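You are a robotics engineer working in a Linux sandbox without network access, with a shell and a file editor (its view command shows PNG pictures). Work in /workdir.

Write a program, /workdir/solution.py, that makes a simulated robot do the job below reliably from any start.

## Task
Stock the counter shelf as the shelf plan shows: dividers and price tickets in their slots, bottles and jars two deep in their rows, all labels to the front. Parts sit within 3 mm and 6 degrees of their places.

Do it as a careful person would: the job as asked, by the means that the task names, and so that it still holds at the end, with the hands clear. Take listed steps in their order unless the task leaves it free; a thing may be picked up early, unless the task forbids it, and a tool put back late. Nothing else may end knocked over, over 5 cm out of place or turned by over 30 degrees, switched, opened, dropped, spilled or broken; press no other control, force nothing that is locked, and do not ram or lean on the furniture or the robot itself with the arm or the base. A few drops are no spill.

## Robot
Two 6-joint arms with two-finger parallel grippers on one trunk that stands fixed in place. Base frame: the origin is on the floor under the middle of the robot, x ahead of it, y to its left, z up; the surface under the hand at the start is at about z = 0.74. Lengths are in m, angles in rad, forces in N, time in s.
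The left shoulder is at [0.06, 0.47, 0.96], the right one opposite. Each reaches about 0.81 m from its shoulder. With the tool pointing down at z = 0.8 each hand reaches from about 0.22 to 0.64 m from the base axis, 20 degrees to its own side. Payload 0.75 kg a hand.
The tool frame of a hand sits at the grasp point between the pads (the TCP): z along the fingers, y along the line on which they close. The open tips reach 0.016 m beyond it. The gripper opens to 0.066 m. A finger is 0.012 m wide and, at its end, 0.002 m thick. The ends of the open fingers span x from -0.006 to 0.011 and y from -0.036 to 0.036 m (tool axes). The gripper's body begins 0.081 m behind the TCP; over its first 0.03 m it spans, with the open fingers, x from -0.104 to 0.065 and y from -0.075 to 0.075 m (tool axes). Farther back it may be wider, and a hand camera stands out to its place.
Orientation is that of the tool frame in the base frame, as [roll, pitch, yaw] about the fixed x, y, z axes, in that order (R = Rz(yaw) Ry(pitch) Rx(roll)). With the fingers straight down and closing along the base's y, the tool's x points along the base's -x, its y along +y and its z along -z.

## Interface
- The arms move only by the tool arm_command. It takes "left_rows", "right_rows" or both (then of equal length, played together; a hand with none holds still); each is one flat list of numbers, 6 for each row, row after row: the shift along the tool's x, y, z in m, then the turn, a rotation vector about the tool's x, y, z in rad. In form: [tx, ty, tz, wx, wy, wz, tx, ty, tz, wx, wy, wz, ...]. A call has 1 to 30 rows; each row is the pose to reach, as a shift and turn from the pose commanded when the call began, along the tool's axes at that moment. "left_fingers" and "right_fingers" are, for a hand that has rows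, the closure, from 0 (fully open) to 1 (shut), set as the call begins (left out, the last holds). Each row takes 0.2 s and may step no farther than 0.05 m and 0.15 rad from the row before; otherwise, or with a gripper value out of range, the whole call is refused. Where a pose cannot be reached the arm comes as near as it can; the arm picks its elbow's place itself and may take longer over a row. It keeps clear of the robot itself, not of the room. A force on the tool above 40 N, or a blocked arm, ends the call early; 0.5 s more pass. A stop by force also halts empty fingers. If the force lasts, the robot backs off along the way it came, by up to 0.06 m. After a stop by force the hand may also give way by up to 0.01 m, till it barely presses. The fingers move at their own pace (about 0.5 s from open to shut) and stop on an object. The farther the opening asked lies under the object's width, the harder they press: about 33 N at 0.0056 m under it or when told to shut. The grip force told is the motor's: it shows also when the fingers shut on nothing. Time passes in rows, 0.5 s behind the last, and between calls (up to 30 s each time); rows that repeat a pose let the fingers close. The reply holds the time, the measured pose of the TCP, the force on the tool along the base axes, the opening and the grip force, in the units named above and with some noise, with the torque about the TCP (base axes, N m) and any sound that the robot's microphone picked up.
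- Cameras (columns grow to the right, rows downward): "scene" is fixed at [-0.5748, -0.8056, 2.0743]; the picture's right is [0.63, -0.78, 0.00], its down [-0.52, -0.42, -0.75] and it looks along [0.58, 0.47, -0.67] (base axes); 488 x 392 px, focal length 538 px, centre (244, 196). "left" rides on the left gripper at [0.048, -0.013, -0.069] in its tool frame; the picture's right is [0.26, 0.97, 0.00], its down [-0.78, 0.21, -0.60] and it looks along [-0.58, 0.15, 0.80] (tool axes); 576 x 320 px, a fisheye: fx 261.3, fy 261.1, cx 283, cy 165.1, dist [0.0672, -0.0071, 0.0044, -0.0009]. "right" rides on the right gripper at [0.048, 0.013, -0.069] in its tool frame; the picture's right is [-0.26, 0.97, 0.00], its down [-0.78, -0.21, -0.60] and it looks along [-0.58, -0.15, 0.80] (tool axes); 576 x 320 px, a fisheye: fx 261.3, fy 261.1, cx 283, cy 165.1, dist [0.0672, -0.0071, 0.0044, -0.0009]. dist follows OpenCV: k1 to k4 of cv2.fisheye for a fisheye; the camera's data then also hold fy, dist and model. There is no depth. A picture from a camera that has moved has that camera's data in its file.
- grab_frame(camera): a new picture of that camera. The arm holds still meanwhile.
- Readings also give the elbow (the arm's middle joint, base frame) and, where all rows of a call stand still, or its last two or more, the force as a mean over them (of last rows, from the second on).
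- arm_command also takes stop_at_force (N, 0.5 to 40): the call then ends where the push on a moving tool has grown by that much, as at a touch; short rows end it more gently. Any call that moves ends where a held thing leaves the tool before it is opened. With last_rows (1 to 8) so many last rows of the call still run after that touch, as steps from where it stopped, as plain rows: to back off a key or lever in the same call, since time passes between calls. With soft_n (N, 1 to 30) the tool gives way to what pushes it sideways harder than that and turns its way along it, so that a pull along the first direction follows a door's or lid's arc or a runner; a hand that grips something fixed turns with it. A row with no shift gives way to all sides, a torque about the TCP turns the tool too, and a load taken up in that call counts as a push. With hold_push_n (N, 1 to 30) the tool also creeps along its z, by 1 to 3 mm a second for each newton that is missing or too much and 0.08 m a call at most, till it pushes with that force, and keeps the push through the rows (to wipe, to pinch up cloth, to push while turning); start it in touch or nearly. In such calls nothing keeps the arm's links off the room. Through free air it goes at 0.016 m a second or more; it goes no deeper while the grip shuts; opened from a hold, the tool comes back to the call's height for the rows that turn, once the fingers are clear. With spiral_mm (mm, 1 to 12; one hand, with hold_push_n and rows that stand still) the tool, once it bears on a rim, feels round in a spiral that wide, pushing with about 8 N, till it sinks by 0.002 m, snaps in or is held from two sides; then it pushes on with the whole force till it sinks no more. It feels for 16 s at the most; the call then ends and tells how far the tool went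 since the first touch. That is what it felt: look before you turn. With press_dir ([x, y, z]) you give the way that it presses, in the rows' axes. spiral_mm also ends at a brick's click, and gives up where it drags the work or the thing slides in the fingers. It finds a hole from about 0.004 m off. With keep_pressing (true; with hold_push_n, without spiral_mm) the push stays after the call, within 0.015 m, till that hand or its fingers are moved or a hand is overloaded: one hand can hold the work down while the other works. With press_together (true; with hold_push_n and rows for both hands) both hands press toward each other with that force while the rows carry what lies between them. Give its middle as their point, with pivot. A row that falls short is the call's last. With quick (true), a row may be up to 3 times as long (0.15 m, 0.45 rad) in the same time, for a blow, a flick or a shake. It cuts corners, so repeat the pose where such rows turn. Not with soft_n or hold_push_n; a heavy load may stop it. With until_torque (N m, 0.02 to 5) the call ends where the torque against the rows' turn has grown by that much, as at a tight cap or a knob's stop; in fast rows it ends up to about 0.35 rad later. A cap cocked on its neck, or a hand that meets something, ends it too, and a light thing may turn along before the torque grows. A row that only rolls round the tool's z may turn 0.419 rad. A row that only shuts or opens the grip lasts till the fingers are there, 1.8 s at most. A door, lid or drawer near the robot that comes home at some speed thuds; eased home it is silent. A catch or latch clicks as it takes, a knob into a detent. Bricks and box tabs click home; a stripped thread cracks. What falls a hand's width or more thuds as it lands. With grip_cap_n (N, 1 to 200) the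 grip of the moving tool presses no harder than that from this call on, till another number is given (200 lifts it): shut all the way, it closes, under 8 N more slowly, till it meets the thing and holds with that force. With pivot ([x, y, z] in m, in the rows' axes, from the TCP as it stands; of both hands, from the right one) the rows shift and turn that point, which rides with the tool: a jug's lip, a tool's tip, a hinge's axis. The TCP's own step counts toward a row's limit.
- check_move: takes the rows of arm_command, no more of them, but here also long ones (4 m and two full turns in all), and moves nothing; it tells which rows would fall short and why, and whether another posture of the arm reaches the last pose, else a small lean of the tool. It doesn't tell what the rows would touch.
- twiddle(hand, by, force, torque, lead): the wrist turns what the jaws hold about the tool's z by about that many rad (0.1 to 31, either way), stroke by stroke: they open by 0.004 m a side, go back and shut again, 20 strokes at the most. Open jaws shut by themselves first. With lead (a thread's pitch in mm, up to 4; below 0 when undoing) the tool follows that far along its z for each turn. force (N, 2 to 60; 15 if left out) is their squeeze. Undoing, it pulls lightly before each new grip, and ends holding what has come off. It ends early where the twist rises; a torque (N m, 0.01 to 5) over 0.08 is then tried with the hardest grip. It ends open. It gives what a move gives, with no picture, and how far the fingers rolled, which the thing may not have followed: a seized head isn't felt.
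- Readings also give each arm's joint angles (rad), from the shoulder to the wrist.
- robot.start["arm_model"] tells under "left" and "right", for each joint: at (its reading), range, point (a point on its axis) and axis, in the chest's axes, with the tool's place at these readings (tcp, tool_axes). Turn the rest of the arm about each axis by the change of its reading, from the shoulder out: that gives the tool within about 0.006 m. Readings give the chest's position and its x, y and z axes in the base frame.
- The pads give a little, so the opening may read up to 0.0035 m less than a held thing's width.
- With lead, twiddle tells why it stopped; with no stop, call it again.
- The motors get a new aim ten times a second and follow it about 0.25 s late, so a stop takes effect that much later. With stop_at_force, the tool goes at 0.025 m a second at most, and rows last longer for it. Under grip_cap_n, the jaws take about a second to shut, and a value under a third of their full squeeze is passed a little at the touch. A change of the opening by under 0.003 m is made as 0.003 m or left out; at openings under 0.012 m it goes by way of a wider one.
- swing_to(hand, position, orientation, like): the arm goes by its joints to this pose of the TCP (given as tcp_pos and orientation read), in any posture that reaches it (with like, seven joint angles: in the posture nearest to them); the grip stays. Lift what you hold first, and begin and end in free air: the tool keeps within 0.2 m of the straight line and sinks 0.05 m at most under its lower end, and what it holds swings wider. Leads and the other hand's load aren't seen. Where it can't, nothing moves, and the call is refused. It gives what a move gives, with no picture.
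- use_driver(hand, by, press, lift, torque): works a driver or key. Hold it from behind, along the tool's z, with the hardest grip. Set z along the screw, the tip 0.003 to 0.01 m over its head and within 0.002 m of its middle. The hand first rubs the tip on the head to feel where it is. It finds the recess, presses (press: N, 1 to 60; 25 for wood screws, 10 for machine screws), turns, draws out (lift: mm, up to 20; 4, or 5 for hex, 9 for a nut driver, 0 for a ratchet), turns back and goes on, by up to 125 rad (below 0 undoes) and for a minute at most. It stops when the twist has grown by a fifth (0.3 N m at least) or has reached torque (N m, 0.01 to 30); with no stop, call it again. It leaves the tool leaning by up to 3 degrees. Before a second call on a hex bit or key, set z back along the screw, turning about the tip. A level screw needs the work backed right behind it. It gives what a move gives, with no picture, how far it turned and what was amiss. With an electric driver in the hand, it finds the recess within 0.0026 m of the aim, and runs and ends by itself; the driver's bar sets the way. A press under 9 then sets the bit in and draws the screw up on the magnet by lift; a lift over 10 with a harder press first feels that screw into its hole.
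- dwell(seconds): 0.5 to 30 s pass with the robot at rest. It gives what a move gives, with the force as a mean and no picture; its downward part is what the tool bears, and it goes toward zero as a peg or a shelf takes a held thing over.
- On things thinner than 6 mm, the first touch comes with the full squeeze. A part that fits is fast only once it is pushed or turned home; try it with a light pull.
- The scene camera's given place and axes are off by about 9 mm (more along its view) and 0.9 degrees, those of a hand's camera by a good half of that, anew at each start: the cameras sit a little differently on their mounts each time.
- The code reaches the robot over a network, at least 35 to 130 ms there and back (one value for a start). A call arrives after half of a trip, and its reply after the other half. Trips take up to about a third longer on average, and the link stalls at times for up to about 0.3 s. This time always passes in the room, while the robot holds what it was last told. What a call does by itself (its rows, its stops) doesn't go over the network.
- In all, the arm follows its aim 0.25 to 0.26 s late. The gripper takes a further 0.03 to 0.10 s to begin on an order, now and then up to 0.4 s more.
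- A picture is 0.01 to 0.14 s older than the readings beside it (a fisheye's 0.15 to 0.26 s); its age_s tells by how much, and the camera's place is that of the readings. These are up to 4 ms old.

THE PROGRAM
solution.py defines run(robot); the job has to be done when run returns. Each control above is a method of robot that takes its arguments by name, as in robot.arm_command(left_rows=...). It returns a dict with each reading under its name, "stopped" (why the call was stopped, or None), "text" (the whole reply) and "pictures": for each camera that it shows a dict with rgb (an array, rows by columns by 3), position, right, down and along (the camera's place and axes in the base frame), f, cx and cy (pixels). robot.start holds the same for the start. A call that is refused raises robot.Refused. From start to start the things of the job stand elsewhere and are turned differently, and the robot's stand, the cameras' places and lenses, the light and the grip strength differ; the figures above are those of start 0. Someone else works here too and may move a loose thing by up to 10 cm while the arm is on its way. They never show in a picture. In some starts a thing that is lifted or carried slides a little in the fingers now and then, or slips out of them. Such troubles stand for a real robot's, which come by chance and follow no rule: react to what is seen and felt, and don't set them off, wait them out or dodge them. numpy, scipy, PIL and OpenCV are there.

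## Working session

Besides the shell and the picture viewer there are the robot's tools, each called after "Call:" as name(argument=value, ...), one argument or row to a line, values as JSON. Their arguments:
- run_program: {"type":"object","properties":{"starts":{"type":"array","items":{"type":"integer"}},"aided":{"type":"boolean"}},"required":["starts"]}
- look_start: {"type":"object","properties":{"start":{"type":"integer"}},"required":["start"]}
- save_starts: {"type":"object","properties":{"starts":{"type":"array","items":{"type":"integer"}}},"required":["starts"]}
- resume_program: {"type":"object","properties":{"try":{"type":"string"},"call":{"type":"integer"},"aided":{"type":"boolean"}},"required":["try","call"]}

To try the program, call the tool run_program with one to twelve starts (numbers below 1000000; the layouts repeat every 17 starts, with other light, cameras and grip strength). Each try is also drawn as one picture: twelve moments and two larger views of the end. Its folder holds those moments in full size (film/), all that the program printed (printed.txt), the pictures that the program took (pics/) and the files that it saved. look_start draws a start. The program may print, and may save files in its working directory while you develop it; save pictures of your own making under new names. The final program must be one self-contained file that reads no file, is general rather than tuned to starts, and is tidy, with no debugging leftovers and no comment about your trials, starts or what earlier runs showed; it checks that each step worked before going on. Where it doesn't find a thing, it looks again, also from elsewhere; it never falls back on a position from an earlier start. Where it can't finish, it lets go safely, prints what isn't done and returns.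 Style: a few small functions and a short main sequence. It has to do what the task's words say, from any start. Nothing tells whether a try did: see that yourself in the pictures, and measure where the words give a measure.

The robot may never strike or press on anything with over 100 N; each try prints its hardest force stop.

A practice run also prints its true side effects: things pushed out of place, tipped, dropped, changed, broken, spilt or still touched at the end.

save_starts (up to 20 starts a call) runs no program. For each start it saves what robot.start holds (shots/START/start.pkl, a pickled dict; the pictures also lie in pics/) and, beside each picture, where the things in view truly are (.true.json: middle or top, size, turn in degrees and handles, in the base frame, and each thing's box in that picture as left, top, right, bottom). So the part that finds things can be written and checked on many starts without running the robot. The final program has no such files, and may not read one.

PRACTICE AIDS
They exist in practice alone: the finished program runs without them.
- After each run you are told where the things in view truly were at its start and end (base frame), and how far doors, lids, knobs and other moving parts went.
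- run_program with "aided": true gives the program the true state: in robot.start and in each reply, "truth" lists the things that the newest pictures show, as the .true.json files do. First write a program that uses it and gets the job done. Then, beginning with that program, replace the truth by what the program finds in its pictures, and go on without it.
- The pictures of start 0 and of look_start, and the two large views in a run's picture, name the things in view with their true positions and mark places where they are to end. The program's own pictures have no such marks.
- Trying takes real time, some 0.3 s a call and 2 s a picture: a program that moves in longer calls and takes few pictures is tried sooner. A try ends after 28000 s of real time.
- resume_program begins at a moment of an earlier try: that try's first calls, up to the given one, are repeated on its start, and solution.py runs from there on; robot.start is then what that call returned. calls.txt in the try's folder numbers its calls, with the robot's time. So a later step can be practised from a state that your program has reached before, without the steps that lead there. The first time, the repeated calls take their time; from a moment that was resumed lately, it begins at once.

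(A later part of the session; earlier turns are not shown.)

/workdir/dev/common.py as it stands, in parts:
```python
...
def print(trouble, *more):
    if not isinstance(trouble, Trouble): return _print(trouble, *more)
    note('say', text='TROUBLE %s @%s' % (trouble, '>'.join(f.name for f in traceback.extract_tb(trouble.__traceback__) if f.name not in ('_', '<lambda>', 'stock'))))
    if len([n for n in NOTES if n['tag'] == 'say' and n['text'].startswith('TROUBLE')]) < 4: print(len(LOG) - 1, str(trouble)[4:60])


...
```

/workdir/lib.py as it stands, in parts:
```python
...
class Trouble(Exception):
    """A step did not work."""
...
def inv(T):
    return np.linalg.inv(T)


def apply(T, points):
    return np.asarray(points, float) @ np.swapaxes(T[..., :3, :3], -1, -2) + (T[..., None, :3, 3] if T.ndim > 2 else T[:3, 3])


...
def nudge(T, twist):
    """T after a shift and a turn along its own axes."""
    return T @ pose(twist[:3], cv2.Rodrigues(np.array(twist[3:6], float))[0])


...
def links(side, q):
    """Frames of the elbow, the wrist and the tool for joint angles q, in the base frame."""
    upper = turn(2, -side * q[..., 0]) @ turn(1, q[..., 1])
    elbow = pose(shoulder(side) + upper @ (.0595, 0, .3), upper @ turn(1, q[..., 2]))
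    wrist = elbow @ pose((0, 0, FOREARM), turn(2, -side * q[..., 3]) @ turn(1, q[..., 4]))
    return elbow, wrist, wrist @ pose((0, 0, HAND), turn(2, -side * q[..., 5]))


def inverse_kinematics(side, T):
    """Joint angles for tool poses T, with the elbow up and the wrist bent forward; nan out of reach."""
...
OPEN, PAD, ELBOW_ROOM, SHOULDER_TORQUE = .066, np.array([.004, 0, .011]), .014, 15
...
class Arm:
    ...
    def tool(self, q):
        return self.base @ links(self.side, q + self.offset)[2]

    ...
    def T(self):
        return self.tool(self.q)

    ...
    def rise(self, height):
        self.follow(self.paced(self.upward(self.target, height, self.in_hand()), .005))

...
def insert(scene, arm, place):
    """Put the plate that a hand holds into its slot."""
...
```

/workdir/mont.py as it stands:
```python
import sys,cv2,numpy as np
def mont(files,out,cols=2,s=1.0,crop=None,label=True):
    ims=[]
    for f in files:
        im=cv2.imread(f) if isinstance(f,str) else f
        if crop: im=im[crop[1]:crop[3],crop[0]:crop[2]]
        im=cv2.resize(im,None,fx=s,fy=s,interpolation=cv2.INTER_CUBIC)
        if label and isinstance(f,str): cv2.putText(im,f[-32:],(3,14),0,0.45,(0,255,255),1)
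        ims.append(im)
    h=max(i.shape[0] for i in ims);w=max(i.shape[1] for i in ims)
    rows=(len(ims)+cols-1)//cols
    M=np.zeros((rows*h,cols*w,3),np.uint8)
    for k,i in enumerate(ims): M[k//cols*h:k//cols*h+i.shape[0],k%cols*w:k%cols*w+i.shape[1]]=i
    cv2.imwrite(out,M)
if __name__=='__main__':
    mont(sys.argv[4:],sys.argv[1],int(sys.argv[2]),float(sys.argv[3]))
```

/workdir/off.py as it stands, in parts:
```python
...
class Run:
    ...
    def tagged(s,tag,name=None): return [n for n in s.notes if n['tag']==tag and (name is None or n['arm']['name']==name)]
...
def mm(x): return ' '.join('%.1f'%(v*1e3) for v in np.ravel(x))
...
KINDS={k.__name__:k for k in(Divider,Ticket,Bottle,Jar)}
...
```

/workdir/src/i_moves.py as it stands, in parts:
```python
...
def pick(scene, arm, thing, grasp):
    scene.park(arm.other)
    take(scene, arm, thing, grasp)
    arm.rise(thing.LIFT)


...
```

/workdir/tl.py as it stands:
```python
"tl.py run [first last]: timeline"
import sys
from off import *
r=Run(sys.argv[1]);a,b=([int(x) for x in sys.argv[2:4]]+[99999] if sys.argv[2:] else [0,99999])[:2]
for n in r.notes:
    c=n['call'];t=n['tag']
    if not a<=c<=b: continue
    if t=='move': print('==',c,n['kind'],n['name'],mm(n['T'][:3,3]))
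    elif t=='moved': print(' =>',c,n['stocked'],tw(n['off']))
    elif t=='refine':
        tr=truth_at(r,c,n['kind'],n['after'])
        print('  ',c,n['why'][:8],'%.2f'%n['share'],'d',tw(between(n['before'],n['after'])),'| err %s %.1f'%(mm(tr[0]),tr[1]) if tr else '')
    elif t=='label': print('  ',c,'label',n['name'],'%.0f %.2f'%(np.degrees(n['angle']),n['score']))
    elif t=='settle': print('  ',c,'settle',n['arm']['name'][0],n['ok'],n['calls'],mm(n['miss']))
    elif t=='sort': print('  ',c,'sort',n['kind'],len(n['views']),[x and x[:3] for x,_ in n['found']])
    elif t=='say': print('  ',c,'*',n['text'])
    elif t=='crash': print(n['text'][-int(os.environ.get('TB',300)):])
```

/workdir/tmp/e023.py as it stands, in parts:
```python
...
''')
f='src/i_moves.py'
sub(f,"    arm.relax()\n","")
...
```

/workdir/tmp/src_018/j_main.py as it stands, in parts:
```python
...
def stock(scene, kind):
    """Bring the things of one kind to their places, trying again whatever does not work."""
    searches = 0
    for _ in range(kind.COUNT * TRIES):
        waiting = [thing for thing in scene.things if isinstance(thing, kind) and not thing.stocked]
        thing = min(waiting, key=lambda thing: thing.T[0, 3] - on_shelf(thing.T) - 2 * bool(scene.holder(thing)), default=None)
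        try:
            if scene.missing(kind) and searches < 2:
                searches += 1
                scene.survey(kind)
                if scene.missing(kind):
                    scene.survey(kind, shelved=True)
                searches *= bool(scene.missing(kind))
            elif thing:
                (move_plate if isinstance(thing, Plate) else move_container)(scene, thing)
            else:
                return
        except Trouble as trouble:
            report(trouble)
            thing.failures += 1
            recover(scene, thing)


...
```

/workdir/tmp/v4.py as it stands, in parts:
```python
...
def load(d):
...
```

```bash
cd /workdir && export OMP_NUM_THREADS=1 OPENBLAS_NUM_THREADS=1 && python3 - <<'E'
import sys;sys.path.insert(0,'/workdir')
from off import *
import re
for d,c in ('032_start197',223),('032_start208',121):
    r=Run(d)
    for k in range(c-2,c+1):
        name,args,rep=r.log[k]
        print(k,name,len(args.get('right_rows',[]))//6,np.array(rep['right_joint angles']),[l[:330] for l in rep['text'].split('\n') if 'reach' in l])
    f=[n for n in r.tagged('follow') if n['call']<=c][-1];print(f['call'],f['target'],f['command'])
    T0=links(-1,f['command'])[2];rows=np.reshape(r.log[c][1]['right_rows'],(-1,6))
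    print(np.array([inverse_kinematics(-1,nudge(T0,x)) for x in rows]))
E
python3 tl.py 032_start198 100 260 | cut -c1-150
```

```text
221 arm_command 30 [ 0.876  0.218  0.     1.557  0.405  0.976 -0.782] []
222 arm_command 2 [ 0.876  0.22   0.     1.553  0.403  0.976 -0.78 ] []
223 arm_command 7 [ 0.902  0.309  0.     1.59   0.435  0.85  -0.826] ['right hand out of reach, approached as far as the arm can: row 6 (row 6: the arm would meet the other arm; short by 0.008 m and 0.0 rad)']
222 [ 0.8754  0.2207  1.5493  0.4068  0.9819 -0.7821] [ 0.8774  0.2167  1.5333  0.4048  0.9839 -0.7791]
[[ 0.8828  0.2323  1.5591  0.4132  0.9534 -0.7918]
 [ 0.888   0.2487  1.5687  0.419   0.9274 -0.7987]
 [ 0.8932  0.2659  1.5771  0.4252  0.9019 -0.8058]
 [ 0.8984  0.2838  1.5843  0.4318  0.8768 -0.8132]
 [ 0.9034  0.3023  1.5904  0.4388  0.8523 -0.8208]
 [ 0.9084  0.3216  1.5953  0.4462  0.8283 -0.8287]
 [ 0.9084  0.3216  1.5953  0.4462  0.8283 -0.8287]]
119 arm_command 30 [ 0.857  0.208  0.     1.513  0.37   1.061 -0.89 ] []
120 arm_command 3 [ 0.867  0.236  0.     1.534  0.379  1.011 -0.901] []
121 arm_command 7 [ 0.895  0.319  0.     1.578  0.403  0.883 -0.93 ] ['right hand out of reach, approached as far as the arm can: row 6 (row 6: the arm would meet the other arm; short by 0.011 m and 0.0 rad)']
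120 [ 0.8688  0.2388  1.5355  0.3837  1.0066 -0.8985] [ 0.8708  0.2348  1.5345  0.3847  1.0046 -0.9015]
[[ 0.876   0.2504  1.5452  0.3901  0.9783 -0.9082]
 [ 0.8812  0.2667  1.5547  0.3958  0.9525 -0.9152]
 [ 0.8862  0.2838  1.563   0.4019  0.9272 -0.9224]
 [ 0.8913  0.3016  1.5701  0.4084  0.9023 -0.9298]
 [ 0.8962  0.3202  1.5761  0.4153  0.878  -0.9374]
 [ 0.9011  0.3394  1.5808  0.4226  0.8542 -0.9453]
 [ 0.9011  0.3394  1.5808  0.4226  0.8542 -0.9453]]
   100 take 0.70 d 0.4 -0.5 -0.3/-0.0 0.0 0.2 | err -1.1 -0.0 -0.8 0.3
   103 settle l True 2 0.1 0.7 0.6
   109 inspect 0.86 d 0.1 0.0 1.4/-0.0 0.4 0.0 | err -0.1 0.5 0.5 -0.2
   114 settle l False 4 -2.1 0.9 -1.5
   121 * slide l False 12
   126 inspect 0.81 d -1.4 -0.0 2.0/-0.0 -3.0 0.0 | err -0.2 0.5 1.3 0.1
   131 settle l True 4 -0.9 -0.3 0.3
   138 * slide l False 12
   143 inspect 0.83 d -1.0 0.0 2.3/-0.0 -2.5 0.0 | err -0.4 0.5 1.1 0.2
   148 settle l False 4 -0.2 0.5 -3.0
   154 * slide l False 11
 => 155 False -0.6 -76.8 39.7/-0.0 -0.7 -0.0
   155 * TROUBLE the divider does not go into its slot @move_plate>insert
== 157 Divider None 89.5 43.4 863.1
   162 inspect 0.58 d -1.0 -0.0 1.5/0.0 -5.5 0.0 | err -0.0 -0.6 -0.3 -0.3
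   169 settle r True 2 -0.1 -0.6 0.2
   177 inspect 0.61 d -0.1 0.0 1.5/-0.0 -0.3 -0.0 | err 0.3 -0.1 1.8 0.1
   182 settle l True 1 0.6 -0.2 2.1
   192 inspect 0.86 d -0.4 0.0 -1.9/-0.0 2.7 -0.0 | err -0.0 -0.1 0.0 0.1
   196 settle l True 3 -0.1 -0.8 -0.1
   204 * slide l True 12
   205 insert 0.93 d 0.6 0.0 -0.3/-0.0 0.3 0.0 | err -0.2 -0.1 0.6 -0.4
   208 insert 0.88 d -0.4 0.7 -0.1/0.1 0.1 0.3 | err -0.7 -0.4 0.5 -0.1
 => 208 True -0.5 -0.5 0.5/0.2 -0.0 -0.1
== 208 Divider None 8.6 341.2 809.1
   208 * pick l tilt 20 heading -1 cam under
   213 take 0.41 d -0.0 0.0 0.0/0.0 -0.0 0.0 | err -1.4 0.1 -0.9 0.4
 => 213 False -81.2 221.2 -10.9/-0.1 0.2 -0.6
   213 * TROUBLE the divider is not seen where it should be @move_plate>pick>take>refine>best_pose
   217 sort Divider 1 [None, None]
   219 sort Divider 2 [None, None]
   221 sort Divider 3 [None, None]
== 221 Divider None 7.8 379.3 809.5
   221 * pick l tilt 10 heading -0 cam under
   224 take 0.59 d 6.2 0.4 0.0/0.5 -0.0 0.2 | err 3.9 0.9 -0.5 0.2
   228 settle l True 3 0.3 0.5 -0.4
   234 inspect 0.37 d -0.0 0.0 0.0/-0.0 -0.0 0.0 | err 0.4 -6.5 2.1 -0.5
 => 234 False 293.3 146.8 128.1/-0.5 0.3 89.5
   234 * TROUBLE the divider is not seen where it should be @move_plate>hand_over>inspect>refine>best_pose
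== 236 Divider None -203.8 -26.6 946.2
   240 inspect 0.74 d -5.8 0.0 -1.0/-0.0 0.4 -0.0 | err 0.7 -0.4 1.2 -0.5
   246 settle r True 2 -1.3 0.4 1.0
   257 inspect 0.87 d -0.0 0.0 -4.9/-0.0 -4.9 -0.0 | err -0.4 -0.6 0.7 -0.2
   259 settle r True 1 -0.1 -0.2 -1.3
```

```bash
cd /workdir && export OMP_NUM_THREADS=1 OPENBLAS_NUM_THREADS=1 && cat > tmp/f6.py <<'E'
"corner track during slide_in"
import sys;sys.path.insert(0,'/workdir')
from off import *
r=Run(sys.argv[1]);a,b=map(int,sys.argv[2:4]);arm=None
for n in r.notes:
    if not a<=n['call']<=b: continue
    if n['tag']=='settle' and n['load']:
        arm=r.arm(n['arm']);K=KINDS[n['load']];near=np.copysign(1,apply(inv(arm.hold),PAD)[0]);c=apply(arm.hold,(near*K.LENGTH/2,0,-K.HEIGHT))
        print(n['call'],'settle',arm.name,mm(apply(arm.T,c)),'axes',np.round((arm.T@arm.hold)[:3,1],3),np.round((arm.T@arm.hold)[:3,0],3),'q',arm.q)
    if n['tag']=='follow' and arm and n['name']==arm.name:
        print('  ',n['call'],mm(apply(arm.tool(n['q']),c)),'| target',mm(apply(arm.tool(n['target']),c)),'F',r.log[n['call']][2][arm.name+'_force'])
    if n['tag']=='say': print(n['text']);arm=None
E
python3 tmp/f6.py 032_start198 110 140; python3 tl.py 032_start208 125 230 | grep -v settle | cut -c1-150
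```

```text
114 settle left 30.1 40.3 771.5 axes [-0.001  1.    -0.002] [0.996 0.001 0.09 ] q [ 0.7684  0.9808  0.829  -0.4119  0.9651  0.981 ]
   115 30.0 40.8 768.6 | target 31.8 39.8 771.0 F [-5.4, 5.9, -0.1]
   116 30.1 40.6 767.4 | target 31.5 40.1 769.5 F [-6.6, 6.2, 0.4]
   117 29.9 40.8 766.2 | target 31.2 40.4 768.0 F [-6.0, 5.7, 0.5]
   118 29.6 40.3 762.4 | target 29.9 40.8 762.3 F [-2.1, 1.0, 0.9]
   119 27.8 40.8 762.7 | target 25.3 40.8 761.3 F [9.7, -9.4, -3.2]
   120 28.0 40.7 759.8 | target 25.8 40.8 755.8 F [-2.5, 3.5, 2.5]
   121 26.4 38.1 761.7 | target 26.8 40.8 752.0 F [-13.2, 8.5, 8.4]
slide l False 12
131 settle left 31.3 39.1 773.3 axes [ 0.003  1.    -0.004] [ 0.995 -0.003  0.095] q [ 0.7566  1.0158  0.7368 -0.3459  1.0378  0.913 ]
   132 31.2 39.3 771.1 | target 31.8 39.8 771.0 F [0.9, -1.0, 2.1]
   133 30.6 39.6 769.0 | target 31.5 40.1 769.5 F [0.9, -2.3, -0.1]
   134 30.1 40.5 766.6 | target 31.2 40.4 768.0 F [-5.4, 3.7, 1.4]
   135 29.4 40.7 761.1 | target 30.1 40.5 762.3 F [2.9, -1.8, 0.0]
   136 27.6 40.9 763.0 | target 25.3 40.5 761.3 F [9.2, -8.4, -3.1]
   137 27.7 40.8 759.3 | target 25.8 40.5 755.8 F [-2.3, 3.3, 2.0]
   138 26.6 37.9 762.2 | target 26.8 40.5 752.0 F [-17.6, 11.7, 7.0]
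slide l False 12
== 127 Divider None -148.8 125.5 947.7
   131 inspect 0.80 d 0.1 -0.0 0.2/-0.0 0.2 -0.0 | err -0.0 -0.4 0.9 -0.0
   145 inspect 0.92 d -0.0 0.0 -0.3/-0.0 -0.6 -0.0 | err -0.3 -0.4 1.1 0.0
   154 * slide r True 9
   155 insert 0.69 d -1.8 0.0 3.0/-0.0 -3.5 0.0 | err 0.1 -0.2 3.2 0.2
   160 inspect 0.86 d 1.4 -0.0 -3.0/0.0 3.4 -0.0 | err -0.3 -0.1 0.3 -0.1
   169 * slide r True 9
   170 insert 0.67 d -1.6 -0.0 3.0/-0.0 -3.5 0.0 | err 0.1 -0.4 4.1 0.0
   175 inspect 0.86 d 1.5 0.0 -3.2/0.0 3.4 -0.0 | err 0.2 0.2 0.3 -0.1
   187 * slide r True 12
   188 insert 0.67 d -1.8 0.0 3.1/-0.0 -3.5 0.0 | err 0.2 -0.1 4.3 0.2
 => 189 False -2.0 0.3 37.3/-0.1 -3.4 0.3
   189 * TROUBLE the divider does not go into its slot @move_plate>insert
== 191 Divider None 92.7 40.1 864.1
   194 inspect 0.82 d 1.7 0.0 -3.3/0.0 3.3 0.0 | err -0.6 -0.1 0.9 -0.1
   203 * slide r True 9
   204 insert 0.71 d -0.4 0.0 4.0/-0.0 -0.8 0.0 | err 0.0 -0.0 4.4 0.2
   209 inspect 0.92 d 0.4 0.0 -3.8/0.0 0.9 0.0 | err -0.5 -0.1 0.5 0.0
   218 * slide r True 9
   219 insert 0.90 d 0.1 0.0 0.2/-0.0 -1.5 0.0 | err -0.6 -0.3 0.5 0.2
   222 insert 0.82 d 0.4 -0.0 -0.3/-0.0 -0.1 -0.0 | err -1.1 0.7 1.2 0.2
 => 222 True 0.2 -0.8 1.2/0.0 -1.2 0.2
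== 222 Divider None -85.5 301.4 810.7
   222 * pick l tilt 20 heading 4 cam over
   226 take 0.79 d 0.1 1.4 -0.2/-0.4 -0.0 0.0 | err 0.6 0.9 0.6 0.4
```

```bash
cd /workdir && export OMP_NUM_THREADS=1 OPENBLAS_NUM_THREADS=1 && cat > tmp/f7.py <<'E'
"slide attempts per plate, troubles"
import sys,pickle,glob,collections,re
C=collections.Counter();T=collections.Counter()
for g in sys.argv[1].split(','):
  for d in sorted(glob.glob('/workdir/runs/'+g)):
    log,notes=pickle.load(open(d+'/log.pkl','rb'));s='';k=None
    for n in notes:
        if n['tag']=='move': k=n['kind']
        if n['tag']=='say' and n['text'].startswith('slide'): s+='+' if 'True' in n['text'] else '-'
        if n['tag']=='say' and n['text'].startswith('TROUBLE'): T[re.sub(r'(left|right|coriander|herb|cheese|tandoori) |row \d+','',n['text'])[12:70]+' @'+n['text'].split('@')[1][5:45]]+=1
        if n['tag']=='moved' and n['stocked'] and k in('Divider','Ticket'): C[k[0],s]+=1;s=''
print(sorted(C.items()))
for k,v in T.most_common(): print(v,k)
E
python3 tmp/f7.py '026_*,030_*,032_*'; python3 tl.py 032_start206 490 560 | grep -v settle | cut -c1-150
```

```text
[(('D', '+'), 138), (('D', '++'), 3), (('D', '+++++'), 1), (('D', '-+'), 1), (('D', '---+'), 1), (('T', '+'), 134), (('T', '++'), 6), (('T', '+++'), 1), (('T', '-+'), 3)]
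10 arm has stopped: stopped in  (hand): the held thing the to @container>pick>rise>follow>send
2 arm has stopped: stopped in  (hand): the held thing the to @container>pick>rise>trace>follow>send
2 bottle is not seen where it should be @move_container>set_ @container>set_down>inspect>refine>best_p
2 arm has stopped: out of reach @move_plate>hand_over>take>l @plate>hand_over>take>line>follow>send
2 divider does not go into its slot @move_plate>insert @plate>insert
1 divider is not seen where it should be @move_plate>pick>ta @plate>pick>take>refine>best_pose
1 divider is not seen where it should be @move_plate>hand_ov @plate>hand_over>inspect>refine>best_pose
1 bottle is not seen where it should be @move_container>set_ @container>set_down>refine>best_pose
   498 set_down 0.74 d 0.5 -0.4 0.8/-0.0 0.0 -0.0 | err -0.5 -0.2 0.8 0.8
   498 label coriander -1 0.81
 => 498 True 0.3 -0.5 0.8/-0.0 0.0 -0.5
== 498 Bottle coriander 289.6 234.0 940.2
   503 look_clo 0.74 d -0.1 0.1 0.3/-0.0 -0.0 0.0 | err -0.4 -0.9 0.5 37.0
   503 label coriander -36 0.96
   503 * pick l tilt 70 heading -46 cam over
   507 take 0.81 d 1.0 0.2 -0.3/-0.0 -0.0 -0.0 | err 0.5 -1.4 0.2 1.0
   516 inspect 0.42 d -0.0 0.0 0.0/0.0 0.0 0.0 | err 0.5 -1.6 1.5 0.8
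 => 516 False -97.1 60.4 42.5/0.6 -0.4 4.8
   516 * TROUBLE the coriander bottle is not seen where it should be @move_container>set_down>inspect>refine>best_pose
== 518 Bottle coriander 185.7 257.1 1028.0
   522 inspect 0.53 d -1.6 -1.4 -0.2/-0.0 0.0 -0.0 | err -1.9 -0.2 1.2 0.1
   522 label coriander 0 0.90
   532 set_down 0.31 d -0.0 0.0 0.0/0.0 0.0 0.0 | err -1.3 0.7 1.1 0.1
 => 532 False -96.7 58.7 -24.9/0.0 0.0 5.1
   532 * TROUBLE the coriander bottle is not seen where it should be @move_container>set_down>refine>best_pose
   537 sort Bottle 1 ['cor']
   539 sort Bottle 2 ['cor']
   541 sort Bottle 3 ['cor']
== 541 Bottle coriander 187.1 255.3 939.3
   543 look_clo 0.74 d -1.3 0.8 1.0/0.0 -0.0 0.0 | err 0.8 0.1 0.4 85.0
   543 label coriander -84 0.93
   543 * pick l tilt 50 heading -14 cam over
   547 take 0.90 d 0.6 0.0 -0.3/-0.0 0.0 -0.0 | err 0.9 -0.4 0.1 1.0
   556 inspect 0.64 d 0.5 -0.7 -0.4/0.0 0.0 0.0 | err -0.6 0.6 0.2 1.8
   556 label coriander -2 0.90
```

```bash
cd /workdir && export OMP_NUM_THREADS=1 OPENBLAS_NUM_THREADS=1 && cat > tmp/e.py <<'E'
import sys; sys.path.insert(0,'tmp'); from ed import *
sub('src/i_moves.py',"""        arm.rise(thing.LIFT)
    raise Trouble(f'the {thing} does not go into its slot')""","""        thing.failures += 1
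        arm.rise(thing.LIFT)
    raise Trouble(f'the {thing} does not go into its slot')""")
E
python3 tmp/e.py && python3 build.py >/dev/null && python3 build.py dev/rec.py dev/common.py dev/full.py && python3 -c "import solution"; df -h /workdir | tail -1
```

```text
/dev/vda        252G  5.1G   77G   7% /
```

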